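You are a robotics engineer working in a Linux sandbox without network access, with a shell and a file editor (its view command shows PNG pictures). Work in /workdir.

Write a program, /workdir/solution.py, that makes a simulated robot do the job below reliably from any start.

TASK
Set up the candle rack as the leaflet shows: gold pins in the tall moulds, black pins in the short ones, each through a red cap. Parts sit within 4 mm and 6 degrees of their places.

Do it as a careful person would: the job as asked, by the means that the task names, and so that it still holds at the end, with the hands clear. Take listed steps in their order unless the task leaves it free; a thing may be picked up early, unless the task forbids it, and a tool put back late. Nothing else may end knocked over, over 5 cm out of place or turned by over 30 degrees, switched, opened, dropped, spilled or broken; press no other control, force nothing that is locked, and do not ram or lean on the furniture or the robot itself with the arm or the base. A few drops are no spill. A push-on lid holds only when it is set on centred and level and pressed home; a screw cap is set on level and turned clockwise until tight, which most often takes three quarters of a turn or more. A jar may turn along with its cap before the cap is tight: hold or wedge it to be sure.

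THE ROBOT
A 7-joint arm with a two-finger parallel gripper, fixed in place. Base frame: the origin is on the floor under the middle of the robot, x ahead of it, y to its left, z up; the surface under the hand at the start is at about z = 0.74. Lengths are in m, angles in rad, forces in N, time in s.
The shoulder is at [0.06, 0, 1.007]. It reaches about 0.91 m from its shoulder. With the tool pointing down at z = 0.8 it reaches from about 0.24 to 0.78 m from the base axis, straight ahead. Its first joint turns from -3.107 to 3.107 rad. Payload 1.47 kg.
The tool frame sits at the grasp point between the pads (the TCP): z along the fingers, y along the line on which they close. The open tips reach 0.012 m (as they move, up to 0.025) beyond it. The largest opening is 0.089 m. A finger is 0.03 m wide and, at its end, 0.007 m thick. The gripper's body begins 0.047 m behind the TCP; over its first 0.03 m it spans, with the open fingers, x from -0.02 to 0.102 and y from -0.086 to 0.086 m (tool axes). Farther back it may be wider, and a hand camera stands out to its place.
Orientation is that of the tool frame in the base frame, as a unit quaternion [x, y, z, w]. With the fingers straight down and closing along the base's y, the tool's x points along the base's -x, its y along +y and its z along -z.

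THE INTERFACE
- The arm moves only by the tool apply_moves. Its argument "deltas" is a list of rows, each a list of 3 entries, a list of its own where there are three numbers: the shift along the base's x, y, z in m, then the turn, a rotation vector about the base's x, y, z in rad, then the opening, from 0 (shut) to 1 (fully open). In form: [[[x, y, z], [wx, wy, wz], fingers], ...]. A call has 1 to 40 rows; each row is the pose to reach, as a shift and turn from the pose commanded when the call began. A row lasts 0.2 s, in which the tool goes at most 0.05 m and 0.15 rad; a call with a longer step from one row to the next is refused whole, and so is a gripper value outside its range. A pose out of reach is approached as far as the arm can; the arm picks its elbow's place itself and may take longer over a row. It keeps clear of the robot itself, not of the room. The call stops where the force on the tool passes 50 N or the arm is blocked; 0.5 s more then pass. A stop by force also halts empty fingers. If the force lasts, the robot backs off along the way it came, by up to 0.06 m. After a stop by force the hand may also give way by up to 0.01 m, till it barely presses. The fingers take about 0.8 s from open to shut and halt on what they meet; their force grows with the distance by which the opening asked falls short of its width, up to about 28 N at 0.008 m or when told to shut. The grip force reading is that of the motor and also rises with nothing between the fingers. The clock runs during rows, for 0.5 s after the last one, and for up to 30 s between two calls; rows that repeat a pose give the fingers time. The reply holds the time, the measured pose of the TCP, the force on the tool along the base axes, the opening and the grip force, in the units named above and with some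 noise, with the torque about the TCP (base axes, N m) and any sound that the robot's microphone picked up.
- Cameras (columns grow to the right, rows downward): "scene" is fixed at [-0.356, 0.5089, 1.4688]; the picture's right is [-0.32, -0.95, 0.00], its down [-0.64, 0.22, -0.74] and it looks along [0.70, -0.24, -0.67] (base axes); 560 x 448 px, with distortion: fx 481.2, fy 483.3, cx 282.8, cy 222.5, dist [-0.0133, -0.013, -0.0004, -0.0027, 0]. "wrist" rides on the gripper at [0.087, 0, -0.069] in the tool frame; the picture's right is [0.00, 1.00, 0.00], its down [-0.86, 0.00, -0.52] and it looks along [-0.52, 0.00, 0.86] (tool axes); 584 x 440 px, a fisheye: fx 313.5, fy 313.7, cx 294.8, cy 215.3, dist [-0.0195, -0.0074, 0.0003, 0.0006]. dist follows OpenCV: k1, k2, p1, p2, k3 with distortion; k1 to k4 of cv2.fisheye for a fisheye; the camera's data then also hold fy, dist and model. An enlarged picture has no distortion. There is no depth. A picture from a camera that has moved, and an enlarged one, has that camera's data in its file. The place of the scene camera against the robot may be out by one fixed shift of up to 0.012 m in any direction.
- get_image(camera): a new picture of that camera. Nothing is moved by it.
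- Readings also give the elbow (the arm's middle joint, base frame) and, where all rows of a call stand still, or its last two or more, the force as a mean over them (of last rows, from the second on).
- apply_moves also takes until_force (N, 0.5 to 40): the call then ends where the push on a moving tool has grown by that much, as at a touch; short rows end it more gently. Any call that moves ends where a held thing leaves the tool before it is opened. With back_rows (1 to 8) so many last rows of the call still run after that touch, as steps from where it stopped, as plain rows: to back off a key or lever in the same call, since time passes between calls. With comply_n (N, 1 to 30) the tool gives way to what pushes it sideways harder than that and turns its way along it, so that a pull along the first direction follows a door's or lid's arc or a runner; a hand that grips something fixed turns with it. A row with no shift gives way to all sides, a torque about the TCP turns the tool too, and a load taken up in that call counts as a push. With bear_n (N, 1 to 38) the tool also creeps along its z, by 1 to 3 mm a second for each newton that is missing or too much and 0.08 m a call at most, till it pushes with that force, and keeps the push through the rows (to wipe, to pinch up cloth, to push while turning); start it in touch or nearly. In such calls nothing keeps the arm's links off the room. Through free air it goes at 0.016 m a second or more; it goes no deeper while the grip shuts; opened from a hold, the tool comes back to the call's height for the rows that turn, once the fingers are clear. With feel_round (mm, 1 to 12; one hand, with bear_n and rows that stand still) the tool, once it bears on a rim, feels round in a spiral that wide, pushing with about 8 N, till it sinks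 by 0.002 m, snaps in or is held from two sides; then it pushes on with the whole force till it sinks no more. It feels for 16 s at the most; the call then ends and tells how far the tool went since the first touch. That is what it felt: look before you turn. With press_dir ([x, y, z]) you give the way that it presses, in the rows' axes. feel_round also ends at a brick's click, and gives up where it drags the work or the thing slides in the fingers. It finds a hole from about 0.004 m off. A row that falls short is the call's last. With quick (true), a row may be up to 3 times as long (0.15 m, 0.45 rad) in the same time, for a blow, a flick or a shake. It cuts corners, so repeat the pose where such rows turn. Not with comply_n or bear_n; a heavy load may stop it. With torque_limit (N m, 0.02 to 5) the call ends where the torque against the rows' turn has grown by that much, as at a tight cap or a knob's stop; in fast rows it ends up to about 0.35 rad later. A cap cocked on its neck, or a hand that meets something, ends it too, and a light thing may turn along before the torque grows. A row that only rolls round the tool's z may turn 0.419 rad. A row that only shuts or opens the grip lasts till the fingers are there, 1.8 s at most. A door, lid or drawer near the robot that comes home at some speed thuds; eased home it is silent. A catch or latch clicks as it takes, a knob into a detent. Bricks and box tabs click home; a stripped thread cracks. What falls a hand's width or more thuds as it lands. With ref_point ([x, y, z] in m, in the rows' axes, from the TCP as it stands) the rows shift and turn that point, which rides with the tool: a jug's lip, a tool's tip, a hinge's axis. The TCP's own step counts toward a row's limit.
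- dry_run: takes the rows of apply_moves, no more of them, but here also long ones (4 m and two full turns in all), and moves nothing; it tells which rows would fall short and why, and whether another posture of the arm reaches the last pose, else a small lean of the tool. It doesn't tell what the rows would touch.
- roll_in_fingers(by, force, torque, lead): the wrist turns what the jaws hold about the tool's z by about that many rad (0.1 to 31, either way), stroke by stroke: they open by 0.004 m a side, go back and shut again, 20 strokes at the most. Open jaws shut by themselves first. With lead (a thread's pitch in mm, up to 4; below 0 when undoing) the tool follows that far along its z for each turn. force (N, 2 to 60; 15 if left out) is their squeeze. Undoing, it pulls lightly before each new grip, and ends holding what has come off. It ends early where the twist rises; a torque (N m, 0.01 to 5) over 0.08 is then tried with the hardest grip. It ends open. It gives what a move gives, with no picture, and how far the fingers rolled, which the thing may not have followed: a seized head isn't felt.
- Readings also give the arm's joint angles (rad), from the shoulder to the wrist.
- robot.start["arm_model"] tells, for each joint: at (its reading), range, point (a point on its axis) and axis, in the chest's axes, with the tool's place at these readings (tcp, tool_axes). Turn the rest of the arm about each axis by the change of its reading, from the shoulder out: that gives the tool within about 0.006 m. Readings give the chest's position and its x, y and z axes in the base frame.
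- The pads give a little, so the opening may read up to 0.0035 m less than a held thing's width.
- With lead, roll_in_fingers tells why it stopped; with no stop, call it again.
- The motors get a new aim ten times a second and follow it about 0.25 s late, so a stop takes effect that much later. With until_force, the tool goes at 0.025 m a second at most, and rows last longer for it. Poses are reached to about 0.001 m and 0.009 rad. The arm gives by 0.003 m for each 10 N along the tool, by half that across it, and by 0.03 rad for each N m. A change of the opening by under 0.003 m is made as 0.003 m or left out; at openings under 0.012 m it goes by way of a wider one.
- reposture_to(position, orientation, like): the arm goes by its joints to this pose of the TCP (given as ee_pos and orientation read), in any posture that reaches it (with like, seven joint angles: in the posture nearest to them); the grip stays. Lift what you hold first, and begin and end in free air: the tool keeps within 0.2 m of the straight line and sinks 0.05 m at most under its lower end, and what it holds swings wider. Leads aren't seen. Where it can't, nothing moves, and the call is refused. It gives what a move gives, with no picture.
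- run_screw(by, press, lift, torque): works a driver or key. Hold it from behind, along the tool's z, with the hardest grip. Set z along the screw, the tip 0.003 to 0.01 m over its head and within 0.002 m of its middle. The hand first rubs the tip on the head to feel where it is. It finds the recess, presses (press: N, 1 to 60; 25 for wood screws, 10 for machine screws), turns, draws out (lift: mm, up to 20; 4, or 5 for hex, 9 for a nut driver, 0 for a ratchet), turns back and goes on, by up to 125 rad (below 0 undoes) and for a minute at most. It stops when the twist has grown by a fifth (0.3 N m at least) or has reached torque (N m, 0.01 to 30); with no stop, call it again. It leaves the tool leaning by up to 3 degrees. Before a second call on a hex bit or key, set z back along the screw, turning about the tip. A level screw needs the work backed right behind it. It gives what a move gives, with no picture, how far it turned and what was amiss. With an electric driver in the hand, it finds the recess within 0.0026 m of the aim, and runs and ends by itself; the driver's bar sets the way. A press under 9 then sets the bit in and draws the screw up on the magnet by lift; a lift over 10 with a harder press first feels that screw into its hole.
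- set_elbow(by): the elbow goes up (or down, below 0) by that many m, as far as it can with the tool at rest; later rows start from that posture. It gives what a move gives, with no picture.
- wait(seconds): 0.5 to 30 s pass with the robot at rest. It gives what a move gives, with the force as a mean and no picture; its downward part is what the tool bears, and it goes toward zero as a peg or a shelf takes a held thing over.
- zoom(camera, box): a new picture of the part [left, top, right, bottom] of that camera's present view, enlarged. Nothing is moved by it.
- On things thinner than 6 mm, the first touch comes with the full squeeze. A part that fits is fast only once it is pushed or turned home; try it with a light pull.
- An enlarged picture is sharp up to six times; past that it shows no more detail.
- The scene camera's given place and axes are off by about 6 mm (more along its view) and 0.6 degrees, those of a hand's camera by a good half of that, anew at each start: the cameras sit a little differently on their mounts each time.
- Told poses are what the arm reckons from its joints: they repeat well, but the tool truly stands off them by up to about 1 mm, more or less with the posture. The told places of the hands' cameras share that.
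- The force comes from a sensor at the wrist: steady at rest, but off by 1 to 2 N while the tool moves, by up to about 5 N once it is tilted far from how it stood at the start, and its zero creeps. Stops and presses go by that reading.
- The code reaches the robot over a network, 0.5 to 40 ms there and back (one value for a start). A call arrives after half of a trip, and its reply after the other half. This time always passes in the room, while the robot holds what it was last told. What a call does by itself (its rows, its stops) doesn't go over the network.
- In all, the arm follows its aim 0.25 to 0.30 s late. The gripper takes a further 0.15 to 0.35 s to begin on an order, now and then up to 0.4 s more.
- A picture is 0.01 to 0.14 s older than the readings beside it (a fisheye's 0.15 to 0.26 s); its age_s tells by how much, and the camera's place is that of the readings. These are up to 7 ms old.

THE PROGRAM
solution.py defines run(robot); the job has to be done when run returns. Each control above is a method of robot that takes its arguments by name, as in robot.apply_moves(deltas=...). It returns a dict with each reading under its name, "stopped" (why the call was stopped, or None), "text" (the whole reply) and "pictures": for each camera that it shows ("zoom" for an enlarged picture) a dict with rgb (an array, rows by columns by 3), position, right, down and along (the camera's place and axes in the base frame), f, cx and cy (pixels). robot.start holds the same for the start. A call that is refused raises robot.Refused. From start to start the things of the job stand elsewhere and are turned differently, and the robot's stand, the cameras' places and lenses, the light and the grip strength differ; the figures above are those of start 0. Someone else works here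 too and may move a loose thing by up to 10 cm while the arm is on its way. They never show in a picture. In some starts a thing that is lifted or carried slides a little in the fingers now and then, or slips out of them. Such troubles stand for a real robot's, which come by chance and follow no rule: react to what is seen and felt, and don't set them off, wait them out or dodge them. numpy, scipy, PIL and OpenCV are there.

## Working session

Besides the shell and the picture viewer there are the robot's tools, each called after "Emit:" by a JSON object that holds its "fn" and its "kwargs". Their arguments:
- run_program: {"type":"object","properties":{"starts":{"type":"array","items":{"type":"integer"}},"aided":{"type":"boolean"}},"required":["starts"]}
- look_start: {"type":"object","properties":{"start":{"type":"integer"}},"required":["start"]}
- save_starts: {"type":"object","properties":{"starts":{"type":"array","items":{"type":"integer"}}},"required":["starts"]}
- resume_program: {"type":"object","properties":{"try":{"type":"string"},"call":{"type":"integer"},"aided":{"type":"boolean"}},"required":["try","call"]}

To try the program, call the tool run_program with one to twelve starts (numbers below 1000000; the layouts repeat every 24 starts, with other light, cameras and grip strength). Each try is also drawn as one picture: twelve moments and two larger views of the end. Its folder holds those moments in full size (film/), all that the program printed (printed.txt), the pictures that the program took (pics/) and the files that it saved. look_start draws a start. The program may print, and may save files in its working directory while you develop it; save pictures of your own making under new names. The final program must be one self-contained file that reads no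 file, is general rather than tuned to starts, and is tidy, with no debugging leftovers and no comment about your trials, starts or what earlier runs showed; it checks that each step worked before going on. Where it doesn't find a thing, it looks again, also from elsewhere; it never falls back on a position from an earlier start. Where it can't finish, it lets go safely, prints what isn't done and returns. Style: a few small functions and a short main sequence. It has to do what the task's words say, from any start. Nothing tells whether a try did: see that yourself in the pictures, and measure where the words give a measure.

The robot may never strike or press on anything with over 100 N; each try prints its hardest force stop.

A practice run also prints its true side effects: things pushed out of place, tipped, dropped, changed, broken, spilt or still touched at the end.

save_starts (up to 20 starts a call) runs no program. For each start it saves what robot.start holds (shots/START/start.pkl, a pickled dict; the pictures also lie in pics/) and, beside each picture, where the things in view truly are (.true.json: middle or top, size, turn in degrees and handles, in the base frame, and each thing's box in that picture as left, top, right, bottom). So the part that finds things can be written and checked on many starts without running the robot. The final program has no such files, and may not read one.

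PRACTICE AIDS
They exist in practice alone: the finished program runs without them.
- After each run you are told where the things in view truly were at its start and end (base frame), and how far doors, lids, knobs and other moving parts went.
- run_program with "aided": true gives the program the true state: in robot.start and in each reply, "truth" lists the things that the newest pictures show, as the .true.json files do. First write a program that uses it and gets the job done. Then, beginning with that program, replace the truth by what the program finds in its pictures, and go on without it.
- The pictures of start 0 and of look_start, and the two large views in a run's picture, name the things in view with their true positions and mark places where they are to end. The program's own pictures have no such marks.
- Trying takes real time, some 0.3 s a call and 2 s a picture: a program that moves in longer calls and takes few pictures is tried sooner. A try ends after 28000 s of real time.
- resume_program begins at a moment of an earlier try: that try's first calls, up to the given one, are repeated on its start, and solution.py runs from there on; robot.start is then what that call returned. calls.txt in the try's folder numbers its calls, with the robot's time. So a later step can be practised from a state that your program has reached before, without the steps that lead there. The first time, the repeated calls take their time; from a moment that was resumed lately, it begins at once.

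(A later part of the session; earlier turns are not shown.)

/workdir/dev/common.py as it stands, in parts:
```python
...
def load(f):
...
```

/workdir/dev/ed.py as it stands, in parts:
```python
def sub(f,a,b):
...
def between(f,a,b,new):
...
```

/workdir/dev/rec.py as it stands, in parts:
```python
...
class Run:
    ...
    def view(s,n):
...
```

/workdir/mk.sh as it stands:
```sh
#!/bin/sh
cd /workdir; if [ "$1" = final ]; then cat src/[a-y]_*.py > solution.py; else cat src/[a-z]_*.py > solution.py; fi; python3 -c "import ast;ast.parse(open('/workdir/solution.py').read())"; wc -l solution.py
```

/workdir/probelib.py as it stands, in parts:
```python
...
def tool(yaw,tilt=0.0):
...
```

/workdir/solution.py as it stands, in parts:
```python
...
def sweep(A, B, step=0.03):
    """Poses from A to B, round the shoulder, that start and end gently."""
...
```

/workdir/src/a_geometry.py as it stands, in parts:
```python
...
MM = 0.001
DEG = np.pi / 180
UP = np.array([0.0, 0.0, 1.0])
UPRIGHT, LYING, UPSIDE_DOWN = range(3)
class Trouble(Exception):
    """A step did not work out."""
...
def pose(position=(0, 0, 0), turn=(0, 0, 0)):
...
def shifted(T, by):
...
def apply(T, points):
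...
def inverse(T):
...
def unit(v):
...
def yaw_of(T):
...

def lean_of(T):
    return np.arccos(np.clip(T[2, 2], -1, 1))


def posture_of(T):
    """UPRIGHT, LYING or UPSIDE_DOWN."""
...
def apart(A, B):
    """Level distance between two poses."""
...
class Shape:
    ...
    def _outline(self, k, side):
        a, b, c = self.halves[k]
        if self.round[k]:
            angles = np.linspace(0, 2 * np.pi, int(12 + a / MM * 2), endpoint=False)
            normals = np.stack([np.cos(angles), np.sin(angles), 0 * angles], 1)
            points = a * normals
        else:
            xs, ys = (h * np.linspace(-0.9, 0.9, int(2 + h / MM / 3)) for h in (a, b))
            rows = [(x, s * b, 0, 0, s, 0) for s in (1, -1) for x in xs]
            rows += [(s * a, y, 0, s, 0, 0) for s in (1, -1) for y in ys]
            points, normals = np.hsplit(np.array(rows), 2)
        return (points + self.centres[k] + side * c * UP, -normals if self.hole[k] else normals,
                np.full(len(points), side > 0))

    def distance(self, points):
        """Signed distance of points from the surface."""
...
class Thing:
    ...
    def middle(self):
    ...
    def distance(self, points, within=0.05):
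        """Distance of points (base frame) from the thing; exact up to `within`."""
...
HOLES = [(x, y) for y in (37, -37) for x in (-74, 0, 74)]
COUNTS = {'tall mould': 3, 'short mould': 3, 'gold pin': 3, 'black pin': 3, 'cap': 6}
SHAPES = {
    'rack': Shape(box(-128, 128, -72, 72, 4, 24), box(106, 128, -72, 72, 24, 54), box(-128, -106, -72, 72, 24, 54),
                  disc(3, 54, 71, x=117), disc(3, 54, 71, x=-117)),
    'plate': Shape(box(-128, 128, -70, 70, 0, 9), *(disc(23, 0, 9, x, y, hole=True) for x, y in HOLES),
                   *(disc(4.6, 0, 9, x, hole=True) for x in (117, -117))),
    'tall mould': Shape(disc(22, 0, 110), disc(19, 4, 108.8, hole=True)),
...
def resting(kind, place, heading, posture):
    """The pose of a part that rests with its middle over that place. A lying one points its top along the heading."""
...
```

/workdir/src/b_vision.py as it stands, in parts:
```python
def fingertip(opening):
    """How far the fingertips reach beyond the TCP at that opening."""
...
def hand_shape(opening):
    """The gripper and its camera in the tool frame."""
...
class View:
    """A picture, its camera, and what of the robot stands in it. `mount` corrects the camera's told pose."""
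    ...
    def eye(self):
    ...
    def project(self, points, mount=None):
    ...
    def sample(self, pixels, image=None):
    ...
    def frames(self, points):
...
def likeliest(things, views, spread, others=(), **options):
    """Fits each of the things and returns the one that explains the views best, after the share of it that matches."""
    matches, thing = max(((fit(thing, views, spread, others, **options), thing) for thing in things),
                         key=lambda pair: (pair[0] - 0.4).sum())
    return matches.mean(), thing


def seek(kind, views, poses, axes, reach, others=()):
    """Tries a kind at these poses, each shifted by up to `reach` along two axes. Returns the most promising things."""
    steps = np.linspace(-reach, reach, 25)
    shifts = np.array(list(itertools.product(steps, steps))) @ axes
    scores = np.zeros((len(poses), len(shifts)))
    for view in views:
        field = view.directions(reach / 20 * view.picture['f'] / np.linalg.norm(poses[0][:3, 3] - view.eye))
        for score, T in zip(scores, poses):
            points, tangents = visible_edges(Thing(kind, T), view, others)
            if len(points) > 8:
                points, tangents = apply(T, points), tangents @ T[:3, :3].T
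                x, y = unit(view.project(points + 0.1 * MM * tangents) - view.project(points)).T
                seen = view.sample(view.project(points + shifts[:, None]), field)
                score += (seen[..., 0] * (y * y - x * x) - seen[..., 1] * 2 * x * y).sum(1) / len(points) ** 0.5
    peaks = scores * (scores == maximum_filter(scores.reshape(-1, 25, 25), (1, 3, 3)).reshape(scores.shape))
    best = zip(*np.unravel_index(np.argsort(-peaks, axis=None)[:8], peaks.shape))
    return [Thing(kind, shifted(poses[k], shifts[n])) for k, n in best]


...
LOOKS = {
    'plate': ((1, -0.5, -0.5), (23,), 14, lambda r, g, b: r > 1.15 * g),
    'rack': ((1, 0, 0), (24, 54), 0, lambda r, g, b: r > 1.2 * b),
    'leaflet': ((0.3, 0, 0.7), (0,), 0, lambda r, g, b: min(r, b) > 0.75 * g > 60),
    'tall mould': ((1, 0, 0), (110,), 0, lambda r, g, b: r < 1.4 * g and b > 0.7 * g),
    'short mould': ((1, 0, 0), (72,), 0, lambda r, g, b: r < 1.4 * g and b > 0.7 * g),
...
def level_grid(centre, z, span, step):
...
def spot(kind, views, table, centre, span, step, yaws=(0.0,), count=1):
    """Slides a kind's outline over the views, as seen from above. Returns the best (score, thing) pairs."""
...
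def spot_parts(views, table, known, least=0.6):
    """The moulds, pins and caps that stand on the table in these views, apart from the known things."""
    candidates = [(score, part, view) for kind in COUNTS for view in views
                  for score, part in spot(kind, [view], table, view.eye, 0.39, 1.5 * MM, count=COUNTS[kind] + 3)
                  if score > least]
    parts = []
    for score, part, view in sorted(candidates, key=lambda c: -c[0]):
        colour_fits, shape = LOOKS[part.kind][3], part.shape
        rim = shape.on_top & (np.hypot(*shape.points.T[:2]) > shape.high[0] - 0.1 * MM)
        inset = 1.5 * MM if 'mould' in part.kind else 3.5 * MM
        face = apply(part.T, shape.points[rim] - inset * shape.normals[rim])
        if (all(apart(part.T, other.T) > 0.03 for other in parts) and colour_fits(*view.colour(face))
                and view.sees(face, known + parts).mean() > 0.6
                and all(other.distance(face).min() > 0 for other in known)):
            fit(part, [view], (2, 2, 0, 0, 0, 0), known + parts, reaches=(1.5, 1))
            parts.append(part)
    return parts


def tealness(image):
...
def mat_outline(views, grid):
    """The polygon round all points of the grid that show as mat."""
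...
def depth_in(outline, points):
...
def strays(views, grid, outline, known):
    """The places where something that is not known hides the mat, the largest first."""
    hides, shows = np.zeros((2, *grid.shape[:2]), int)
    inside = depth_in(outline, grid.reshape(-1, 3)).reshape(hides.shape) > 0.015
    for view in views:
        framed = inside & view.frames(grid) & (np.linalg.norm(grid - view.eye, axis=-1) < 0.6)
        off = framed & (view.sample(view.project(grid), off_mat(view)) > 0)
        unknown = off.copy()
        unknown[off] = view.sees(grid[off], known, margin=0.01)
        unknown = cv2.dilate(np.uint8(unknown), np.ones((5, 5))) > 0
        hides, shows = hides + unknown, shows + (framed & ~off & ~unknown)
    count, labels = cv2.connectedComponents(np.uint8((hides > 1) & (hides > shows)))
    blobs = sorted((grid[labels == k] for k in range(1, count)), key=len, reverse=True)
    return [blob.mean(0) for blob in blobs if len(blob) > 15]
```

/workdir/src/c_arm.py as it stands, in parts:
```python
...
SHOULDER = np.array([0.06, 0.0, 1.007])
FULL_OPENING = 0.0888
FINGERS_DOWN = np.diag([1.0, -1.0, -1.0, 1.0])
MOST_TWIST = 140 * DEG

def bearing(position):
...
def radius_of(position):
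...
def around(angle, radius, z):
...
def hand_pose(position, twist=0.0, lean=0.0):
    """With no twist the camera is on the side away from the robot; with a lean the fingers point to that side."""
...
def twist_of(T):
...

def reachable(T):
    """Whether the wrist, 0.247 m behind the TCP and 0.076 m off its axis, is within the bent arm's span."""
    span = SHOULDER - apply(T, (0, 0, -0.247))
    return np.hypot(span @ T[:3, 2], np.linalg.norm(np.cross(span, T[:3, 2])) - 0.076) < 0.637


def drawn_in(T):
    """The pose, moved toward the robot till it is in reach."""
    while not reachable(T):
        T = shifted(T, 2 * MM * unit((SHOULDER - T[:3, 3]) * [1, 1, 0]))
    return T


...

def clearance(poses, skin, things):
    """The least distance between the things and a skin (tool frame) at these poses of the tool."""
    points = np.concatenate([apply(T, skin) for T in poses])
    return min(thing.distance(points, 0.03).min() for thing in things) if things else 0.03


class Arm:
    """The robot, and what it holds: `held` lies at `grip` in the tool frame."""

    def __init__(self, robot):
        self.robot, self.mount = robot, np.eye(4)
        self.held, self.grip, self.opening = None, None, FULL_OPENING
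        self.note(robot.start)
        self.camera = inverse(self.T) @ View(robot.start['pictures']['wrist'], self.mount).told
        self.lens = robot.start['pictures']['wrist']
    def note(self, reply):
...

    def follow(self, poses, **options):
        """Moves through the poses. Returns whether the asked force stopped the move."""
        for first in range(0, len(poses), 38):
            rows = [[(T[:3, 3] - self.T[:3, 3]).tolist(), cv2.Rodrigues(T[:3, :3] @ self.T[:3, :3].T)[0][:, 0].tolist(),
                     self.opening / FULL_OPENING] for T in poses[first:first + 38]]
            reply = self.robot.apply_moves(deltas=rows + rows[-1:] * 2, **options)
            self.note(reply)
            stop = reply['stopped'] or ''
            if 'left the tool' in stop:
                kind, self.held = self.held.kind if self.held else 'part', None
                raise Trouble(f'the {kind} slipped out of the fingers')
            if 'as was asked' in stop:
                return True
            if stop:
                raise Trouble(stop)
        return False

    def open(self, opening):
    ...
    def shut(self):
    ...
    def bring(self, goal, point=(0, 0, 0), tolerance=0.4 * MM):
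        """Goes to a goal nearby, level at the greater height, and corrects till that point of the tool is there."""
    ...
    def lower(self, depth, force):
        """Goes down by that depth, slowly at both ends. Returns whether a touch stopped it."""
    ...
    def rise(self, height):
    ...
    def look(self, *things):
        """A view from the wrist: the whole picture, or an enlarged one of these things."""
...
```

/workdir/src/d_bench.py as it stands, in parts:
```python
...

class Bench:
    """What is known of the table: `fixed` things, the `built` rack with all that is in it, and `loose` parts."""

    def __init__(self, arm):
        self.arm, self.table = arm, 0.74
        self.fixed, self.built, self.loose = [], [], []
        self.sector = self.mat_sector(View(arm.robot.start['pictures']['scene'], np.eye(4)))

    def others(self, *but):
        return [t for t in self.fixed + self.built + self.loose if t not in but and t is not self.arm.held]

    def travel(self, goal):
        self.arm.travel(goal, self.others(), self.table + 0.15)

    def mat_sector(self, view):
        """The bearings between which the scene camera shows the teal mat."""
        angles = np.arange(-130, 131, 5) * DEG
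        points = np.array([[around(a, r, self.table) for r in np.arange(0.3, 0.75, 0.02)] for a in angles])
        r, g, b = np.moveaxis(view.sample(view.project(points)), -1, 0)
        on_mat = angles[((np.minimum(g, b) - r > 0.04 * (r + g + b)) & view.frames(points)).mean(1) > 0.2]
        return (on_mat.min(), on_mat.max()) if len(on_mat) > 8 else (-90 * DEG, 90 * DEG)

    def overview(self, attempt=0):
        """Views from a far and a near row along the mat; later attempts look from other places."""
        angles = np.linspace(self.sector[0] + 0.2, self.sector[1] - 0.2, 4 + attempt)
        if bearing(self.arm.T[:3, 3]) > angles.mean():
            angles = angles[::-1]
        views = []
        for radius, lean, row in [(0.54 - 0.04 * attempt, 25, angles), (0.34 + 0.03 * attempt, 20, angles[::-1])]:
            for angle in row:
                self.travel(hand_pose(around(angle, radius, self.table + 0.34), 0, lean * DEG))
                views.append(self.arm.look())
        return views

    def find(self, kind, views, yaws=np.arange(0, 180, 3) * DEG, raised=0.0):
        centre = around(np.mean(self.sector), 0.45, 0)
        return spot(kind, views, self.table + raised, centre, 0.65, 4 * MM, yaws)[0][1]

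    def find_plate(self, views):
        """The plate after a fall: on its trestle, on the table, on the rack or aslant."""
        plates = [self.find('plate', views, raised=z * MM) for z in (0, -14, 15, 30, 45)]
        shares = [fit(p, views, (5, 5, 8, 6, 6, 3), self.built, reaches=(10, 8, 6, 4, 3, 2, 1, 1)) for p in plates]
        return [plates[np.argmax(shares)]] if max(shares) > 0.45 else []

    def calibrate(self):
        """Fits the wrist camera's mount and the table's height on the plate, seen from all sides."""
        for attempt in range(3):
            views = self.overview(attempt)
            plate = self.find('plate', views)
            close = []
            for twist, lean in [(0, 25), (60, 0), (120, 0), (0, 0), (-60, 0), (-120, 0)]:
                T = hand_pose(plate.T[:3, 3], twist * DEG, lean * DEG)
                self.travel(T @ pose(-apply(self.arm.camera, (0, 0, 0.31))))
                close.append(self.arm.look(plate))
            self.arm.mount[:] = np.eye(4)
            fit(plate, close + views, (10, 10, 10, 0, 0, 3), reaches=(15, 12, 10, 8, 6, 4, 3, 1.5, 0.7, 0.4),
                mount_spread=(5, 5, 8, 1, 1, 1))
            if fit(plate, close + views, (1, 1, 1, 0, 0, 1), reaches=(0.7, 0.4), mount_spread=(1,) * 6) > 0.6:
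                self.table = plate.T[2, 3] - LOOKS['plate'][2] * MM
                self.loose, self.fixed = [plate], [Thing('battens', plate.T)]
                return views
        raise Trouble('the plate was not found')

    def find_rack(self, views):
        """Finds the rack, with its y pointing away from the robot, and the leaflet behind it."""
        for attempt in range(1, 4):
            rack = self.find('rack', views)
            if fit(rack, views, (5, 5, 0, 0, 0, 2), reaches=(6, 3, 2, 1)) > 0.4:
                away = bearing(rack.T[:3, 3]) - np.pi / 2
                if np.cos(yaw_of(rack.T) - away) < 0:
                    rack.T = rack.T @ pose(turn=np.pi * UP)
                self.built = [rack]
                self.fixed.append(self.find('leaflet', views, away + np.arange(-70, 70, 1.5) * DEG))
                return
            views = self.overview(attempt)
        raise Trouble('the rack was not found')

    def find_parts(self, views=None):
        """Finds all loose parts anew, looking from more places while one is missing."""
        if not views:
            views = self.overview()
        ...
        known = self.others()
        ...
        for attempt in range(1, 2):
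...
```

```bash
cd /workdir/dev; python3 - <<'E'
from ed import *
sub('a_geometry.py','xs, ys = (h * np.linspace(-0.9, 0.9, int(2 + h / MM / 3)) for h in (a, b))','xs, ys = (np.linspace(4 * MM - h, h - 4 * MM, int(2 + h / MM / 3)) for h in (a, b))')
sub('b_vision.py','''    best = zip(*np.unravel_index(np.argsort(-peaks, axis=None)[:8], peaks.shape))
    return [Thing(kind, shifted(poses[k], shifts[n])) for k, n in best]
''','''    best = zip(*np.unravel_index(np.argsort(-peaks, axis=None)[:60], peaks.shape))
    things = [Thing(kind, shifted(poses[k], shifts[n])) for k, n in best]
    return [t for t in things if all(np.linalg.norm(t.middle - other.middle) > 0.025 for other in others)][:8] or things[:1]
''')
sub('b_vision.py','return matches.mean(), thing','return matches.sum() / (len(matches) + 10), thing')
sub('b_vision.py','if len(blob) > 15]','if len(blob) > 30]')
# ---- arm
between('c_arm.py','def reachable(','def drawn_in(','''def wrist_of(T):
    """The wrist joint lies 0.247 m behind the TCP and 0.076 m off its axis, toward the shoulder."""
    behind = apply(T, (0, 0, -0.247))
    return behind + 0.076 * unit(np.cross(T[:3, 2], np.cross(SHOULDER - behind, T[:3, 2])))


def reachable(T):
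    return np.linalg.norm(wrist_of(T) - SHOULDER) < 0.637


def comfortable(T):
    return (reachable(T) and abs(twist_of(T)) < MOST_TWIST and lean_of(T @ FINGERS_DOWN) < MOST_LEAN
            and radius_of(apply(T, (0, 0, -0.247))) > 0.2)


def forearm(T):
    """Points on the forearm's axis, with the elbow up."""
    wrist = wrist_of(T)
    elbow = (wrist + SHOULDER) / 2 + np.sqrt(max(0, 0.32 ** 2 - np.sum((wrist - SHOULDER) ** 2) / 4)) * UP
    return np.linspace(wrist, elbow, 8)


''')
sub('c_arm.py','MOST_TWIST = 140 * DEG','MOST_TWIST, MOST_LEAN = 140 * DEG, 64 * DEG')
between('c_arm.py','def clearance(','class Arm','''def clearance(poses, skin, things):
    """The least distance of the things from the forearm and from a skin (tool frame) at these poses of the tool."""
    points, axis = np.concatenate([apply(T, skin) for T in poses]), np.concatenate([forearm(T) for T in poses])
    return min((min(t.distance(points, 0.03).min(), t.distance(axis, 0.085).min() - 0.055) for t in things), default=0.03)


''')
between('d_bench.py','class Bench',None,'''class Bench:
    """What is known of the table: `fixed` things, the `built` rack with all that is in it, and `loose` parts."""

    def __init__(self, arm):
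        self.arm, self.table, self.mat = arm, 0.74, None
        self.fixed, self.built, self.loose = [], [], []
        self.sector = self.mat_sector(View(arm.robot.start['pictures']['scene'], np.eye(4)))
        self.centre = around(np.mean(self.sector), 0.45, 0)

    def others(self, *but):
        return [t for t in self.fixed + self.built + self.loose if t not in but]

    def missing(self):
        """The kinds of which not all parts are accounted for."""
        return [kind for kind, count in COUNTS.items() if sum(t.kind == kind for t in self.others()) < count]

    def travel(self, goal):
        self.arm.travel(goal, self.others(), self.table + 0.15)

    def mat_sector(self, view):
        """The bearings between which the scene camera shows the mat."""
        angles = np.arange(-130, 131, 5) * DEG
        points = np.array([[around(a, r, self.table) for r in np.arange(0.3, 0.75, 0.02)] for a in angles])
        on_mat = angles[((tealness(view.sample(view.project(points))) > 0.04) & view.frames(points)).mean(1) > 0.2]
        return (on_mat.min(), on_mat.max()) if len(on_mat) > 8 else (-90 * DEG, 90 * DEG)

    def overview(self, attempt=0):
        """Views from a far and a near row along the mat; later attempts look from other places."""
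        angles = np.linspace(self.sector[0] + 0.2, self.sector[1] - 0.2, 4 + attempt)
        if bearing(self.arm.T[:3, 3]) > angles.mean():
            angles = angles[::-1]
        views = []
        self.arm.shut()
        for radius, lean, row in [(0.54 - 0.04 * attempt, 25, angles), (0.34 + 0.03 * attempt, 20, angles[::-1])]:
            for angle in row:
                self.travel(hand_pose(around(angle, radius, self.table + 0.34), 0, lean * DEG))
                views.append(self.arm.look())
        return views

    def circle(self, thing, stations=((120, 0), (0, 0), (-120, 0))):
        """Enlarged views of a thing, with the hand at each of these twists and leans (degrees)."""
        views, skin = [], self.arm.skin()
        for twist, lean in stations:
            T = drawn_in(hand_pose(thing.middle, twist * DEG, lean * DEG) @ pose(-apply(self.arm.camera, (0, 0, 0.31))))
            while clearance([T], skin, self.others()) < 0.02:
                T = drawn_in(shifted(T, 0.02 * UP))
            self.travel(T)
            views.append(self.arm.look(thing))
        return views

    def find(self, kind, views, yaws=np.arange(0, 180, 3) * DEG, raised=0.0):
        return spot(kind, views, self.table + raised, self.centre, 0.65, 4 * MM, yaws)[0][1]

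    def calibrate(self):
        """Fits the wrist camera's mount and the table's height on the plate, seen from all sides."""
        for attempt in range(3):
            views = self.overview(attempt)
            plate = self.find('plate', views)
            both = self.circle(plate, [(0, 25), (60, 0), (120, 0), (0, 0), (-60, 0), (-120, 0)]) + views
            self.arm.mount[:] = np.eye(4)
            fit(plate, both, (10, 10, 10, 0, 0, 3), reaches=(15, 12, 10, 8, 6, 4, 3, 1.5, 0.7, 0.4),
                mount_spread=(5, 5, 8, 1, 1, 1))
            if fit(plate, both, (1, 1, 1, 0, 0, 1), reaches=(0.7, 0.4), mount_spread=(1,) * 6).mean() > 0.6:
                self.table = plate.T[2, 3] - LOOKS['plate'][2] * MM
                self.fixed = [Thing('trestle', plate.T)]
                self.mat = mat_outline(views, level_grid(self.centre, self.table, 0.7, 4 * MM))
                return views
        raise Trouble('the plate was not found')

    def find_rack(self, views):
        """Finds the rack, with its y pointing away from the robot, and the leaflet behind it."""
        for attempt in range(1, 4):
            rack = self.find('rack', views)
            if fit(rack, views, (5, 5, 0, 0, 0, 2), reaches=(6, 3, 2, 1)).mean() > 0.4:
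                away = bearing(rack.T[:3, 3]) - np.pi / 2
                self.built = [Thing('rack', facing(rack.T, away))]
                self.fixed.append(self.find('leaflet', views, away + np.arange(-70, 70, 1.5) * DEG))
                return
            views = self.overview(attempt)
        raise Trouble('the rack was not found')

    def shift_rack(self, change):
        for thing in self.built:
            thing.T = change @ thing.T

    def follow_rack(self, views):
        """Finds the rack again, by its plate once that is on."""
        old = self.built[:2][-1]
        found = self.find(old.kind, views, raised=40 * MM * (old.kind == 'plate'))
        guesses = [Thing(old.kind, old.T), Thing(old.kind, facing(found.T, yaw_of(old.T)))]
        share, new = likeliest(guesses, views, (5, 5, 0, 0, 0, 2), reaches=(6, 3, 2, 1))
        if share > 0.35:
            self.shift_rack(new.T @ inverse(old.T))

    def find_plate(self, views):
        """Finds the plate on its trestle, on the table, on the rack or aslant."""
        guesses = [self.find('plate', views, raised=z * MM) for z in (0, -14, 15, 30, 45)]
        share, plate = likeliest(guesses, views, (5, 5, 8, 6, 6, 3), self.built, reaches=(10, 8, 6, 4, 3, 2, 1, 1))
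        if share > 0.45:
            self.loose.append(plate)

    def identify(self, place, views):
        """Finds which of the missing parts rests near that place, and how."""
        rests = [(h * DEG, LYING) for h in range(0, 360, 10)] + [(0, UPRIGHT), (0, UPSIDE_DOWN)]
        guesses = [guess for kind in self.missing() if kind != 'plate' for guess in
                   seek(kind, views, [resting(kind, place, *rest) for rest in rests], np.eye(3)[:2], 0.045, self.others())]
        if guesses:
            share, part = likeliest(guesses, views, (3, 3, 3, 3, 3, 0), self.others(), reaches=(6, 4, 3, 1.5, 1, 0.7))
            if share > 0.5:
                self.loose.append(part)

    def find_fallen(self, views):
        """Looks closely at whatever else lies on the mat, and at the top of the rack, while a part is missing."""
        grid, visited = level_grid(self.centre, self.table + 8 * MM, 0.7, 4 * MM), []
        while self.missing() and len(visited) < 10:
            places = [p for p in strays(views, grid, self.mat, self.others())
                      if radius_of(p) < 0.9 and all(np.linalg.norm(p - q) > 0.015 for q in visited)]
            if not places:
                break
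            visited.append(places[0])
            self.arm.open(FULL_OPENING)
            place = places[0] - 8 * MM * UP
            self.identify(place, self.circle(Thing('patch', pose(place))))
        if self.missing() and len(self.built) > 1:
            plate = self.built[1]
            self.arm.open(FULL_OPENING)
            close = self.circle(plate)
            for x, y in HOLES:
                self.identify(apply(plate.T, np.array([x, y, 9]) * MM), close)

    def survey(self, views=None):
        """Finds the rack and all loose parts anew, looking from other places while a part is missing."""
        for attempt in range(3):
            views = views or self.overview(attempt)
            self.loose = []
            self.follow_rack(views)
            if 'plate' in self.missing():
                self.find_plate(views)
            for part in spot_parts(views, self.table, self.others()):
                if part.kind in self.missing():
                    self.loose.append(part)
            self.find_fallen(views)
            if not self.missing():
                return
            views = None

    def notice(self, view):
        """Takes note of parts that stand where none was known."""
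        for part in spot_parts([view], self.table, self.others(), least=0.75):
            if all(apart(part.T, t.T) > 0.02 for t in self.loose):
                self.loose.append(part)

    def free_spots(self, part):
        """Places for the part on the mat, well in reach; the roomiest and nearest first."""
        spots = np.array([around(a, r, self.table) for a in np.arange(*self.sector, 2 * DEG) for r in np.arange(0.38, 0.67, 0.02)])
        room = np.min([t.distance(spots + 3 * MM * UP, 0.12) for t in self.others(part)], axis=0)
        worth = np.minimum(room, depth_in(self.mat, spots) - 0.04) - 0.05 * np.linalg.norm(spots - part.middle, axis=1)
        for _ in range(12):
            best = spots[worth.argmax()]
            worth[np.linalg.norm(spots - best, axis=1) < 0.05] = -1
            yield best
''')
sub('a_geometry.py','def lean_of(T):','''def facing(T, yaw):
    """The pose, or the same half a turn round, whichever is nearer to that yaw."""
    return T if np.cos(yaw_of(T) - yaw) > 0 else T @ pose(turn=np.pi * UP)


def lean_of(T):''')
sub('a_geometry.py',"COUNTS = {'tall mould': 3,","COUNTS = {'plate': 1, 'tall mould': 3,")
sub('b_vision.py',"for kind in COUNTS for view in views","for kind in COUNTS if kind != 'plate' for view in views")
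open('/workdir/src/e_job.py','w').write('''

# ---------------------------------------------------------------- choosing a hold

# For each kind, in mm: its width between the fingers, the room left beside it when they are open, how far the
# fingertips reach below its top, how far above its seat it may first meet something, and how far above that it is eyed.
HANDLING = {
    'plate': (37, 10, 20, 17, 72),
    'tall mould': (44, 7, 32, 39, 15),
    'short mould': (44, 7, 28, 39, 15),
    'gold pin': (4, 13, 19, 106, 12),
    'black pin': (4, 13, 19, 68, 12),
    'cap': (52, 7, 10.5, 32, 45),
}
HANDLING = {kind: np.array(sizes) * MM for kind, sizes in HANDLING.items()}
# Where along its length a lying part may be held.
ALONG = {'mould': (0.6, 0.8, 0.4, 0.2), 'pin': (0.42, 0.55), 'cap': (0.5, 1.2)}
# Leans of the hand (degrees) at which a part is taken: to be seated, to be turned up, and only to be moved.
SEAT_LEANS, TURN_LEANS, MOVE_LEANS = (0, 8, 15), (48, 55, 60, 40, -30), (0, 15, -15, 24, 32, -30, 40, 48)


def finger_points(kind, posture):
    """Poses of a resting part, each with a point that the lowest corner of the fingers may go to."""
    height, bite = SHAPES[kind].high[2], HANDLING[kind][2]
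    if posture != LYING:
        for depth in (bite, 7.5 * MM) if kind == 'plate' else (bite,):
            yield resting(kind, np.zeros(3), 0, posture), (height - depth) * UP
        return
    for share, heading in itertools.product(ALONG[kind.split()[-1]], (np.pi, 0)):
        T = resting(kind, np.zeros(3), heading, LYING)
        yield T, np.maximum(apply(T, share * height * UP) * [1, 1, 0.25], [-1, -1, 2.5 * MM])


def grips(kind, posture, leans):
    """Ways to hold a part that rests like that, each as the part's pose in the tool frame."""
    width = HANDLING[kind][0]
    for lean, (T, corner) in itertools.product(np.array(leans) * DEG, finger_points(kind, posture)):
        sine = np.sin(lean)
        edge = corner + 0.015 * abs(sine) * (1 - abs(sine)) * UP
        grip = inverse(pose(edge, (0, -lean, 0)) @ FINGERS_DOWN @ pose((0.015 * sine, 0, -fingertip(width)))) @ T
        if kind == 'plate' or hand_shape(width + 6 * MM).distance(apply(grip, SHAPES[kind].points)).min() > 2 * MM:
            yield grip


def spins(kind, T):
    """The poses, turned about its own axis, that are all the same to a part."""
    step = 180 if kind == 'plate' or posture_of(T) == LYING else 15
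    return [T @ pose(turn=angle * DEG * UP) for angle in range(0, 360, step)]


def best_pose(bench, part, poses, grip, gap, lift=0.03):
    """Of these poses of the part, the one that leaves the open hand most room. None if there is no room at any."""
    width = HANDLING[part.kind][0]
    skin = np.vstack([hand_shape(width + 2 * gap).skin(), hand_shape(width).skin()])
    best, most = None, -1
    for place in sorted(poses, key=lambda place: abs(twist_of(place @ inverse(grip)))):
        T = place @ inverse(grip)
        penalty = 3 * MM * abs(twist_of(T))
        if (most < 0.015 - penalty and comfortable(T) and reachable(shifted(T, lift * UP))
                and (apply(T, skin)[:, 2] + 0.1 * skin[:, 2]).min() > bench.table + 3 * MM):
            room = clearance([T], skin, [t for t in bench.others(part) if t.kind == 'rack' or apart(t.T, place) > 0.01])
            if room > 2 * MM and min(room, 0.015) - penalty > most:
                best, most = place, min(room, 0.015) - penalty
    return best


def free_pose(bench, part, grip, posture):
    """A pose in which the part can be put down with that grip, and taken up again better. None if there is none."""
    kind, gap = part.kind, HANDLING[part.kind][1]
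    if kind == 'plate':
        return best_pose(bench, part, spins(kind, bench.fixed[0].T), grip, gap)
    for place in bench.free_spots(part):
        headings = bearing(place) + np.arange(120, 241, 30) * DEG if posture == LYING else [0]
        poses = [resting(kind, place, heading, posture) for heading in headings]
        T = best_pose(bench, part, [T for rest in poses for T in spins(kind, rest)], grip, gap)
        if T is not None and min(t.distance(apply(T, part.shape.skin())).min() for t in bench.others(part)) > 0.015:
            again = next(grips(kind, posture, TURN_LEANS if posture else SEAT_LEANS))
            if best_pose(bench, part, spins(kind, T), again, gap) is not None:
                return T
    return None


def plan(bench, part, seat):
    """Chooses how to take the part: to its seat if it can go there, else turned toward upright, else to a better place.

    Returns the grip, the room beside the open fingers, the part's pose for that grip, and its goal (None for the seat).
    """
    kind, posture = part.kind, posture_of(part.T)
    _, room, _, entry, above = HANDLING[kind]
    for aim, leans in (posture - 1, TURN_LEANS if posture else SEAT_LEANS), (posture, MOVE_LEANS):
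        for gap, grip in itertools.product((room, room / 2.5), grips(kind, posture, leans[:1] if kind == 'plate' else leans)):
            T = best_pose(bench, part, spins(kind, part.T), grip, gap, 0.05)
            if T is None:
                continue
            if aim < UPRIGHT:
                if best_pose(bench, part, spins(kind, seat), grip, room, entry + above) is not None:
                    return grip, gap, T, None
            elif (goal := free_pose(bench, part, grip, aim)) is not None:
                return grip, gap, T, goal
    raise Trouble(f'the hand has no room at the {kind}')


# ---------------------------------------------------------------- picking and placing

SEARCH = np.array([(0, 0), (1, 0), (-1, 0), (0, 1), (0, 0), (0, -1), (2, 0), (-2, 0)]) * MM


def sunk(part, T):
    """How far the fingers reach below the part's top with the tool at T."""
    tip = fingertip(HANDLING[part.kind][0])
    return part.top - apply(T, [(0.015, 0, tip), (-0.015, 0, tip)])[:, 2].min()


def eye_part(bench, part):
    """Measures a loose part from just above, and makes sure that it is the way up that it was taken to be."""
    guesses = [part]
    if posture_of(part.T) == LYING:
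        spread = (0.5, 3, 3, 3, 1, 0)
    elif part.kind == 'plate':
        spread = (3, 3, 0.5, 0.3, 0.3, 1)
    else:
        spread = (3, 3, 0.5, 0, 0, 0)
        guesses.append(Thing(part.kind, part.T @ pose(part.shape.high[2] * UP, (0, np.pi, 0))))
    share, found = likeliest(guesses, [bench.arm.look(part)], spread, bench.others(part))
    if share < 0.42:
        raise Trouble(f'the {part.kind} is not where it was')
    part.T = found.T
    return found is part


def pick(bench, part, seat):
    """Looks at the part and takes it. Returns where to put it down first, or None if it can go to its seat."""
    arm, width = bench.arm, HANDLING[part.kind][0]
    grip, gap, part.T, goal = plan(bench, part, seat)
    T = part.T @ inverse(grip)
    arm.open(width + 2 * gap)
    bench.travel(shifted(T, max(sunk(part, T) + 0.02, bench.table + 0.185 - T[2, 3]) * UP))
    bench.notice(arm.look())
    for _ in range(2):
        grip, gap, part.T, goal = plan(bench, part, seat)
        T, arm.opening = part.T @ inverse(grip), width + 2 * gap
        bench.travel(shifted(T, (sunk(part, T) + 0.02) * UP))
        if eye_part(bench, part):
            break
    else:
        raise Trouble(f'it is not clear which way up the {part.kind} is')
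    T = part.T @ inverse(grip)
    arm.bring(shifted(T, (sunk(part, T) + 4 * MM) * UP), tolerance=0.8 * MM)
    if arm.lower(arm.T[2, 3] - T[2, 3], 4):
        if arm.T[2, 3] - T[2, 3] > 4 * MM:
            raise Trouble(f'a finger met something at the {part.kind}')
        arm.rise(2.5 * MM)
    arm.shut()
    if not max(width - 4.5 * MM, MM) < arm.width < width + 3 * MM:
        raise Trouble(f'the fingers did not get the {part.kind}')
    arm.held, arm.grip = part, inverse(arm.T) @ part.T
    arm.grip[1, 3] = 0
    bench.loose.remove(part)
    return goal


def measure_grip(arm, view):
    """Finds how the part really lies in the fingers: it may have slid or swung."""
    part, axes = arm.held, arm.T[:3, [0, 2]].T
    spread = np.array([2, 1, 2, 0.5, 1.5, part.kind == 'plate'])
    share, found = likeliest(seek(part.kind, [view], [part.T], axes, 0.015), [view], spread)
    unslid = fit(part, [view], spread * [1, 1, 0, 1, 1, 1]).mean()
    if max(share, unslid) < 0.45:
        pads, views = arm.T @ pose((0, 0, 0.01)), [view, arm.look()]
        swung = [pads @ pose(turn=(0, a * DEG, 0)) @ inverse(pads) @ part.T for a in range(-24, 25, 3)]
        share, found = likeliest(seek(part.kind, views, swung, axes, 0.02), views, spread)
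    if max(share, unslid) < 0.38:
        raise Trouble(f'the {part.kind} is not seen in the fingers')
    if share > unslid + 0.05 or np.linalg.norm(found.middle - part.middle) > 3 * MM and share > unslid - 0.05:
        part.T = found.T
    arm.grip = inverse(arm.T) @ part.T


def let_go(bench, things):
    arm, part = bench.arm, bench.arm.held
    arm.open(arm.width + 1.6 * HANDLING[part.kind][1])
    things.append(part)
    arm.rise(sunk(part, arm.T) + 0.035)


def set_down(bench, goal):
    arm, part = bench.arm, bench.arm.held
    bench.travel(shifted(goal, 0.02 * UP) @ inverse(arm.grip))
    arm.lower(0.033, 3)
    part.T = goal
    let_go(bench, bench.loose)


def eye_seat(bench, base):
    """From above the seat, measures the held part and the thing that is to take it."""
    arm, part = bench.arm, bench.arm.held
    views = [arm.look()]
    if part.kind != 'plate':
        views.append(arm.look(part) if base.kind == 'plate' else arm.look(part, base))
    measure_grip(arm, views[-1])
    seen, whole = Thing(base.kind, base.T), base.kind in ('rack', 'plate')
    if fit(seen, views, (2, 2, 0.5, 0, 0, 0.7 * whole), bench.others(base) + [part]).mean() < 0.35:
        raise Trouble(f'the {base.kind} is not where it was')
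    if whole:
        bench.shift_rack(seen.T @ inverse(base.T))
    base.T = seen.T


def insert(bench, base, seat_on):
    """Lowers the held part into its seat, which lies at `seat_on` in the frame of `base`, and lets go."""
    arm, part = bench.arm, bench.arm.held
    _, gap, _, entry, above = HANDLING[part.kind]
    seat = best_pose(bench, part, spins(part.kind, base.T @ seat_on), arm.grip, gap, entry + above)
    if seat is None:
        raise Trouble(f'the hand has no room to seat the {part.kind}')
    seat_on, lookout = inverse(base.T) @ seat, pose((0.045 * (part.kind == 'plate'), 0, entry + above))
    bench.travel(seat @ lookout @ inverse(arm.grip))
    for attempt, aside in enumerate(SEARCH):
        if attempt % 4 == 0:
            if attempt:
                arm.bring(base.T @ seat_on @ lookout @ inverse(arm.grip), tolerance=3 * MM)
            eye_seat(bench, base)
        seat = base.T @ seat_on @ pose((*aside, 0))
        arm.bring(shifted(seat, (entry + 2.5 * MM) * UP) @ inverse(arm.grip), arm.grip[:3, 3])
        arm.lower(part.T[2, 3] - seat[2, 3] + 4 * MM, 5 if part.kind == 'plate' else 3)
        if part.T[2, 3] - seat[2, 3] < 3.5 * MM:
            part.T = base.T @ seat_on
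            let_go(bench, bench.built)
            return
        arm.rise(max(0, seat[2, 3] + entry + 2.5 * MM - part.T[2, 3]))
    raise Trouble(f'the {part.kind} does not go in')


def is_seated(bench, part, view):
    seen = Thing(part.kind, part.T)
    share = fit(seen, [view], (1.5, 1.5, 1.5, 0, 0, 0.5 * (part.kind == 'plate')), bench.others(part)).mean()
    return share > 0.35 and np.linalg.norm(seen.middle - part.middle) < 3.5 * MM


def clear_hand(bench):
    """Puts down what the hand holds, or else frees the fingers, and draws back."""
    arm, part = bench.arm, bench.arm.held
    if not part:
        arm.open(arm.width + 0.012)
        arm.rise(0.05)
        return
    for posture in range(3):
        if (goal := free_pose(bench, part, arm.grip, posture)) is not None:
            return set_down(bench, goal)
    raise Trouble(f'there is no free place for the {part.kind}')


def install(bench, kind, base, seat_on):
    """Puts one part of that kind into its seat and checks that it sits there; after a mishap all is looked at anew."""
    mishap = False
    for _ in range(16):
        try:
            if mishap:
                clear_hand(bench)
                bench.survey()
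                mishap = False
            parts = [t for t in bench.loose if t.kind == kind]
            if not parts:
                break
            part = min(parts, key=lambda t: posture_of(t.T) + radius_of(t.middle))
            goal = pick(bench, part, base.T @ seat_on)
            if goal is not None:
                set_down(bench, goal)
                continue
            insert(bench, base, seat_on)
            if is_seated(bench, part, bench.arm.look(part)):
                return part
            bench.built.remove(part)
            raise Trouble(f'the {kind} is not in its seat')
        except Trouble as trouble:
            print(f'{trouble}; looking again')
            mishap = True
    raise Trouble(f'a {kind} could not be put in')


def assemble(bench):
    rack = bench.built[0]
    plate = install(bench, 'plate', rack, pose(54 * MM * UP))
    holes = inverse(plate.T) @ facing(plate.T, yaw_of(rack.T))
    moulds = [install(bench, 'tall mould' if y > 0 else 'short mould', plate, holes @ pose(np.array([x, y, -30]) * MM))
              for x, y in HOLES]
    for mould in moulds:
        install(bench, 'gold pin' if mould.kind == 'tall mould' else 'black pin', mould, pose(4 * MM * UP))
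    for mould in moulds:
        install(bench, 'cap', mould, pose((mould.shape.high[2] - 9 * MM) * UP))


def run(robot):
    arm = Arm(robot)
    bench = Bench(arm)
    try:
        arm.unfold(hand_pose(around(bearing(arm.T[:3, 3]), 0.4, bench.table + 0.36)))
        views = bench.calibrate()
        bench.find_rack(views)
        bench.survey(views)
        assemble(bench)
        arm.rise(0.1)
    except (Trouble, robot.Refused) as trouble:
        print('Not done:', trouble)
''')
sub('c_arm.py','''    def follow(self''','''    def unfold(self, T):
        """Goes to that pose in the plain posture, elbow up."""
        self.note(self.robot.reposture_to(position=T[:3, 3].tolist(), like=[bearing(T[:3, 3]), -0.4, 0, 2.0, 0, 1.4, 0],
                                          orientation=Rotation.from_matrix(T[:3, :3]).as_quat().tolist()))

    def follow(self''')
E
cat > ../src/z_debug.py <<'E'


# ================================================================ DEVELOPMENT ONLY
import pickle as _pickle, sys as _sys, time as _time, traceback as _tb
_LOG, _CALLS, _DRAW, _STATES = [], [], [], {}
_print = print
def _r(a, n=1): return np.round(np.asarray(a, float), n).tolist()
def log(*a): _LOG.append(f'[{len(_CALLS)}] ' + ' '.join(str(x) for x in a))
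def print(*a): log('PRINT', *a); _print(f'[{len(_CALLS)}]', *[str(x).replace('; looking again', '') for x in a])
class _Rec:
    def __init__(s, robot): s._r = robot; s.start = robot.start; s.Refused = robot.Refused
    def __getattr__(s, name):
        def call(**kw):
            rep = getattr(s._r, name)(**kw)
            lean = dict(rep)
            if 'pictures' in rep: lean['pictures'] = {c: {k: v for k, v in p.items() if k != 'rgb'} for c, p in rep['pictures'].items()}
            _CALLS.append((name, kw, lean))
            if rep.get('stopped') and 'as was asked' not in rep['stopped']: log('STOP', rep['stopped'], rep.get('ee_pos'))
            return rep
        return call
def _d(T0, T): D = inverse(T0) @ T; return 'd %s %s' % (_r(D[:3, 3] / MM), _r(cv2.Rodrigues(D[:3, :3])[0].ravel() / DEG))
def _at(t): return 'at %s' % _r(t.middle / MM) + (' axis %s' % _r(t.T[:3, 2], 2) if t.T[2, 2] < .99 else '')
_fit, _ALL = fit, []
def fit(thing, views, spread, others=(), **kw):
    T0 = thing.T.copy(); m = _fit(thing, views, spread, others, **kw)
    who = _sys._getframe(1).f_code.co_name
    if who == '<genexpr>': _ALL.append((thing, m, T0))
    elif who != 'spot_parts':
        log(' fit', who, thing.kind, 'q%.2f' % m.mean(), _d(T0, thing.T), _at(thing))
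        if _DRAW: _DRAW[0](len(_CALLS), who, thing, views, others, m.mean())
    return m
_likeliest = likeliest
def likeliest(things, views, spread, others=(), **kw):
    _ALL.clear(); q, f = _likeliest(things, views, spread, others, **kw); who = _sys._getframe(1).f_code.co_name
    mine = [a for a in _ALL if a[0] is f][0]; merit = lambda a: (a[1] - .4).sum()
    rivals = [a for a in _ALL if a[0].kind != f.kind or a[0].T[:3, 2] @ f.T[:3, 2] < .9]
    rival = max(rivals, key=merit) if rivals else None
    log(' fit', 'L_' + who, f.kind, 'q%.2f' % q, 'm%d' % merit(mine), _d(mine[2], f.T), _at(f), ('rival %s m%d' % (rival[0].kind, merit(rival))) if rival else '')
    if _DRAW: _DRAW[0](len(_CALLS), 'L_' + who, f, views, others, q)
    return q, f
_cal = Bench.calibrate
def _cl(self):
    r = _cal(self)
    if not _DRAW: np.save('mount.npy', self.arm.mount)
    return r
Bench.calibrate = _cl
_sv = Bench.survey
def _survey(self, views=None):
    log('SURVEY'); _sv(self, views); log(' surveyed; missing', self.missing(), [(t.kind, posture_of(t.T)) for t in self.loose if posture_of(t.T)])
Bench.survey = _survey
_strays = strays
def strays(*a): r = _strays(*a); log(' strays', [_r(p[:2] / MM, 0) for p in r]); return r
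_lower = Arm.lower
def _lw(self, depth, force):
    T0 = self.T.copy(); hit = _lower(self, depth, force); c = _CALLS[-1][2]
    pt = self.grip[:3, 3] if self.held else np.zeros(3)
    log(' lower', _r(depth / MM), 'hit' if hit else 'free', 'moved', _r((apply(self.T, pt) - apply(T0, pt)) / MM), 'F', c['force'], 'w', c['width'])
    return hit
Arm.lower = _lw
_bring = Arm.bring
def _br(self, goal, point=(0, 0, 0), **kw):
    n = len(_CALLS); _bring(self, goal, point, **kw)
    log(' bring', len(_CALLS) - n, 'calls err', _r((apply(goal, point) - apply(self.T, point)) / MM, 2), _r(cv2.Rodrigues(goal[:3, :3] @ self.T[:3, :3].T)[0].ravel() / DEG))
Arm.bring = _br
_pick = pick
def _hand(T): return 'twist %d lean %d' % (twist_of(T) / DEG, np.arcsin(np.clip(-T[2, 0], -1, 1)) / -DEG)
def pick(bench, part, seat):
    log('PICK', part.kind, _at(part), 'r', _r(radius_of(part.middle), 3))
    _STATES[len(_CALLS)] = dict(table=bench.table, sector=bench.sector, mat=bench.mat, part=bench.loose.index(part), seat=seat, **{k: [(t.kind, t.T) for t in getattr(bench, k)] for k in ('fixed', 'built', 'loose')})
    r = _pick(bench, part, seat); arm = bench.arm
    log(' held', _hand(arm.T), 'w', arm.width, '' if r is None else 'to %s posture %d %s' % (_r(r[:2, 3] / MM, 0), posture_of(r), _hand(r @ inverse(arm.grip)))); return r
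_spot_parts = spot_parts
def spot_parts(views, table, known, **kw):
    r = _spot_parts(views, table, known, **kw)
    log(' spot', len(views), ' '.join('%s(%d,%d)' % (p.kind[0] + p.kind[-1], *(p.T[:2, 3] / MM)) for p in r)); return r
_run = run
def run(robot):
    t = _time.time()
    try: _run(_Rec(robot))
    except Exception: log(_tb.format_exc()); _print(_tb.format_exc()[-700:])
    _print('calls', len(_CALLS), 'real', round(_time.time() - t))
    if not _DRAW:
        open('log.txt', 'w').write('\n'.join(_LOG) + '\n')
        st = dict(robot.start); st['pictures'] = {c: {k: v for k, v in p.items() if k != 'rgb'} for c, p in st['pictures'].items()}
        _pickle.dump((st, _CALLS), open('calls.pkl', 'wb')); _pickle.dump(_STATES, open('states.pkl', 'wb'))
E
cd ..; ./mk.sh; cat > dev/t11.py <<'E'
from rec import *
S=pickle.load(open('states.pkl','rb'))
class A: held=None
rng=np.random.default_rng(1)
def hand(T): return 'tw %d lean %d' % (twist_of(T) / DEG, np.arcsin(np.clip(-T[2, 0], -1, 1)) / -DEG)
for run,s in list(S.items())[1:3]:
    R=Run(run,s['mount']); views=R.views(s['a'],s['b']); known=[Thing(k,T) for k,T in s['things']]
    b=Bench.__new__(Bench); b.table=s['table']; b.sector=s['sector']; b.centre=around(np.mean(b.sector),.45,0); b.arm=A
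    b.mat=mat_outline(views,level_grid(b.centre,b.table,.7,4*MM)); b.fixed=known[:2]; b.built=known[2:4]; b.loose=known[4:]
    for n in range(14):
        kind=list(COUNTS)[1+n%5]; post=2 if (n%5 in(0,4) and n>5) else 1
        while True:
            part=Thing(kind,resting(kind,around(rng.uniform(*b.sector),rng.uniform(.27,.82),b.table),rng.uniform(0,6.28),post))
            if depth_in(b.mat,part.middle[None])[0]>.04 and min(t.distance(apply(part.T,part.shape.skin())).min() for t in known)>.002: break
        b.loose.append(part); out=[kind,post,'r %.2f'%radius_of(part.middle)]; t=time.time()
        seat=b.built[1].T@pose(np.array([0,37,-30 if 'mould' in kind else 71 if kind=='cap' else -26])*MM)
        for k in range(6):
            try: grip,gap,T,goal=plan(b,part,seat)
            except Trouble as e: out.append(str(e)); break
            out.append('| '+hand(T@inverse(grip))+' g%d'%(gap/MM))
            if goal is None: break
            out.append('-> p%d r%.2f '%(posture_of(goal),radius_of(goal[:3,3]))+hand(goal@inverse(grip))); part.T=goal
        print(*out,'%.0fs'%(time.time()-t)); b.loose.remove(part)
E
cd dev; python3 t11.py
```

```text
1198 solution.py
tall mould 1 r 0.44 | tw -73 lean 48 g7 -> p0 r0.44 tw 1 lean -42 | tw 1 lean 0 g7 0s
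short mould 1 r 0.68 | tw 86 lean 47 g7 -> p0 r0.64 tw 74 lean -42 | tw 0 lean 0 g7 0s
gold pin 1 r 0.70 | tw -37 lean 14 g13 -> p1 r0.70 tw 0 lean 14 | tw 0 lean 47 g13 -> p0 r0.64 tw 88 lean -49 | tw 0 lean 0 g13 1s
black pin 1 r 0.34 | tw -16 lean 0 g13 -> p1 r0.49 tw 0 lean 0 | tw 0 lean 48 g13 -> p0 r0.44 tw 1 lean -51 | tw 1 lean 0 g13 1s
cap 1 r 0.41 | tw 139 lean 0 g7 -> p1 r0.45 tw 0 lean 0 | tw 0 lean 59 g7 -> p0 r0.44 tw 1 lean -30 | tw 1 lean 0 g7 5s
tall mould 1 r 0.33 | tw 57 lean 48 g7 -> p0 r0.38 tw 25 lean -42 | tw -4 lean 0 g7 0s
short mould 1 r 0.61 the hand has no room at the short mould 3s
gold pin 1 r 0.62 | tw 14 lean 0 g13 -> p1 r0.42 tw 121 lean 0 | tw -60 lean 47 g13 -> p0 r0.38 tw 24 lean -49 | tw -4 lean 0 g13 2s
black pin 1 r 0.41 | tw 122 lean 0 g13 -> p1 r0.49 tw 0 lean 0 | tw 0 lean 48 g13 -> p0 r0.44 tw 1 lean -51 | tw 1 lean 0 g13 1s
cap 2 r 0.38 | tw -35 lean 55 g7 -> p1 r0.45 tw 0 lean -35 | tw 0 lean 59 g7 -> p0 r0.44 tw 1 lean -30 | tw 1 lean 0 g7 2s
tall mould 2 r 0.75 | tw 2 lean 55 g7 -> p1 r0.50 tw 0 lean -35 | tw 0 lean 48 g7 -> p0 r0.44 tw 1 lean -42 | tw 1 lean 0 g7 0s
short mould 1 r 0.73 the hand has no room at the short mould 2s
gold pin 1 r 0.62 | tw -22 lean 0 g13 -> p1 r0.42 tw 121 lean 0 | tw -60 lean 47 g13 -> p0 r0.38 tw 24 lean -49 | tw -4 lean 0 g13 2s
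black pin 1 r 0.35 | tw -53 lean 48 g13 -> p0 r0.44 tw 1 lean -51 | tw 1 lean 0 g13 0s
tall mould 1 r 0.64 | tw -11 lean 0 g7 -> p1 r0.69 tw 119 lean 0 | tw -61 lean 47 g7 -> p0 r0.66 tw 85 lean -42 | tw -4 lean 0 g7 3s
short mould 1 r 0.76 | tw -17 lean 48 g7 -> p0 r0.66 tw 85 lean -42 | tw -4 lean 0 g7 0s
gold pin 1 r 0.48 | tw -63 lean 0 g13 -> p1 r0.64 tw 0 lean 0 | tw 0 lean 47 g13 -> p0 r0.54 tw -87 lean -49 | tw 0 lean 0 g13 3s
black pin 1 r 0.37 | tw 85 lean 39 g13 -> p1 r0.60 tw 121 lean 39 | tw -61 lean 48 g13 -> p0 r0.58 tw 74 lean -51 | tw 2 lean 0 g13 2s
cap 1 r 0.63 | tw -90 lean 59 g7 -> p0 r0.66 tw -78 lean -30 | tw -4 lean 0 g7 2s
tall mould 1 r 0.44 | tw 11 lean 48 g7 -> p0 r0.54 tw 59 lean -42 | tw 0 lean 0 g7 0s
short mould 1 r 0.60 | tw 84 lean 48 g7 -> p0 r0.66 tw 85 lean -42 | tw -4 lean 0 g7 0s
gold pin 1 r 0.49 | tw 14 lean -14 g13 -> p1 r0.59 tw 119 lean -14 | tw -60 lean 47 g13 -> p0 r0.56 tw 58 lean -49 | tw 0 lean 0 g13 1s
black pin 1 r 0.34 | tw 6 lean 14 g13 -> p1 r0.69 tw 0 lean 14 | tw 0 lean 48 g13 -> p0 r0.58 tw 74 lean -51 | tw 2 lean 0 g13 1s
cap 2 r 0.49 | tw 98 lean 55 g7 -> p1 r0.54 tw 58 lean -35 | tw 62 lean 59 g7 -> p0 r0.54 tw 29 lean -30 | tw 14 lean 0 g7 2s
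tall mould 2 r 0.65 | tw 0 lean 54 g7 -> p1 r0.61 tw -56 lean -35 | tw -61 lean 48 g7 -> p0 r0.58 tw -57 lean -42 | tw 2 lean 0 g7 0s
short mould 1 r 0.71 | tw -2 lean 0 g7 -> p1 r0.69 tw -30 lean 0 | tw -30 lean 48 g7 -> p0 r0.66 tw 85 lean -42 | tw -4 lean 0 g7 1s
gold pin 1 r 0.67 | tw -42 lean 47 g13 -> p0 r0.58 tw 60 lean -49 | tw 1 lean 0 g13 0s
black pin 1 r 0.80 | tw 26 lean 47 g13 -> p0 r0.54 tw -87 lean -51 | tw 0 lean 0 g13 0s
```

```bash
cd /workdir; cat > dev/stress.py <<'E'

# practice only: drop some parts on purpose, to exercise the recovery
_P = {'plate': .3, 'tall mould': .35, 'short mould': .35, 'gold pin': .35, 'black pin': .35, 'cap': .2}
_RNG, _DROPS = [], []
_insert = insert
def insert(bench, base, seat_on):
    arm, part = bench.arm, bench.arm.held
    if not _RNG: _RNG.append(np.random.default_rng(int(abs(arm.robot.start['ee_pos'][0] * 1e4) + abs(arm.robot.start['pictures']['scene']['f'] * 100)) + SEED))
    rng = _RNG[0]
    if rng.random() < _P[part.kind] and len(_DROPS) < 6 and _DROPS[-1:] != [len(bench.built)]:
        _DROPS.append(len(bench.built))
        tilt = rng.uniform(-1, 1) * {'plate': 4, 'cap': 60}.get(part.kind, 14) * DEG
        h = rng.uniform(0.07, 0.14) + 0.06 * (part.kind == 'cap')
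        up = drawn_in(shifted(arm.T, h * UP)); arm.follow(sweep(arm.T, up, 0.02))
        arm.follow(sweep(arm.T, drawn_in(arm.T @ pose(turn=(0, tilt, 0)))))
        log('DROP', part.kind, _at(part), 'tilt', round(tilt / DEG)); arm.open(arm.width + 0.03)
        raise Trouble(f'dropped {part.kind}')
    return _insert(bench, base, seat_on)
E
./mk.sh; (echo "SEED = 1"; cat dev/stress.py) >> solution.py
```

```text
1198 solution.py
```

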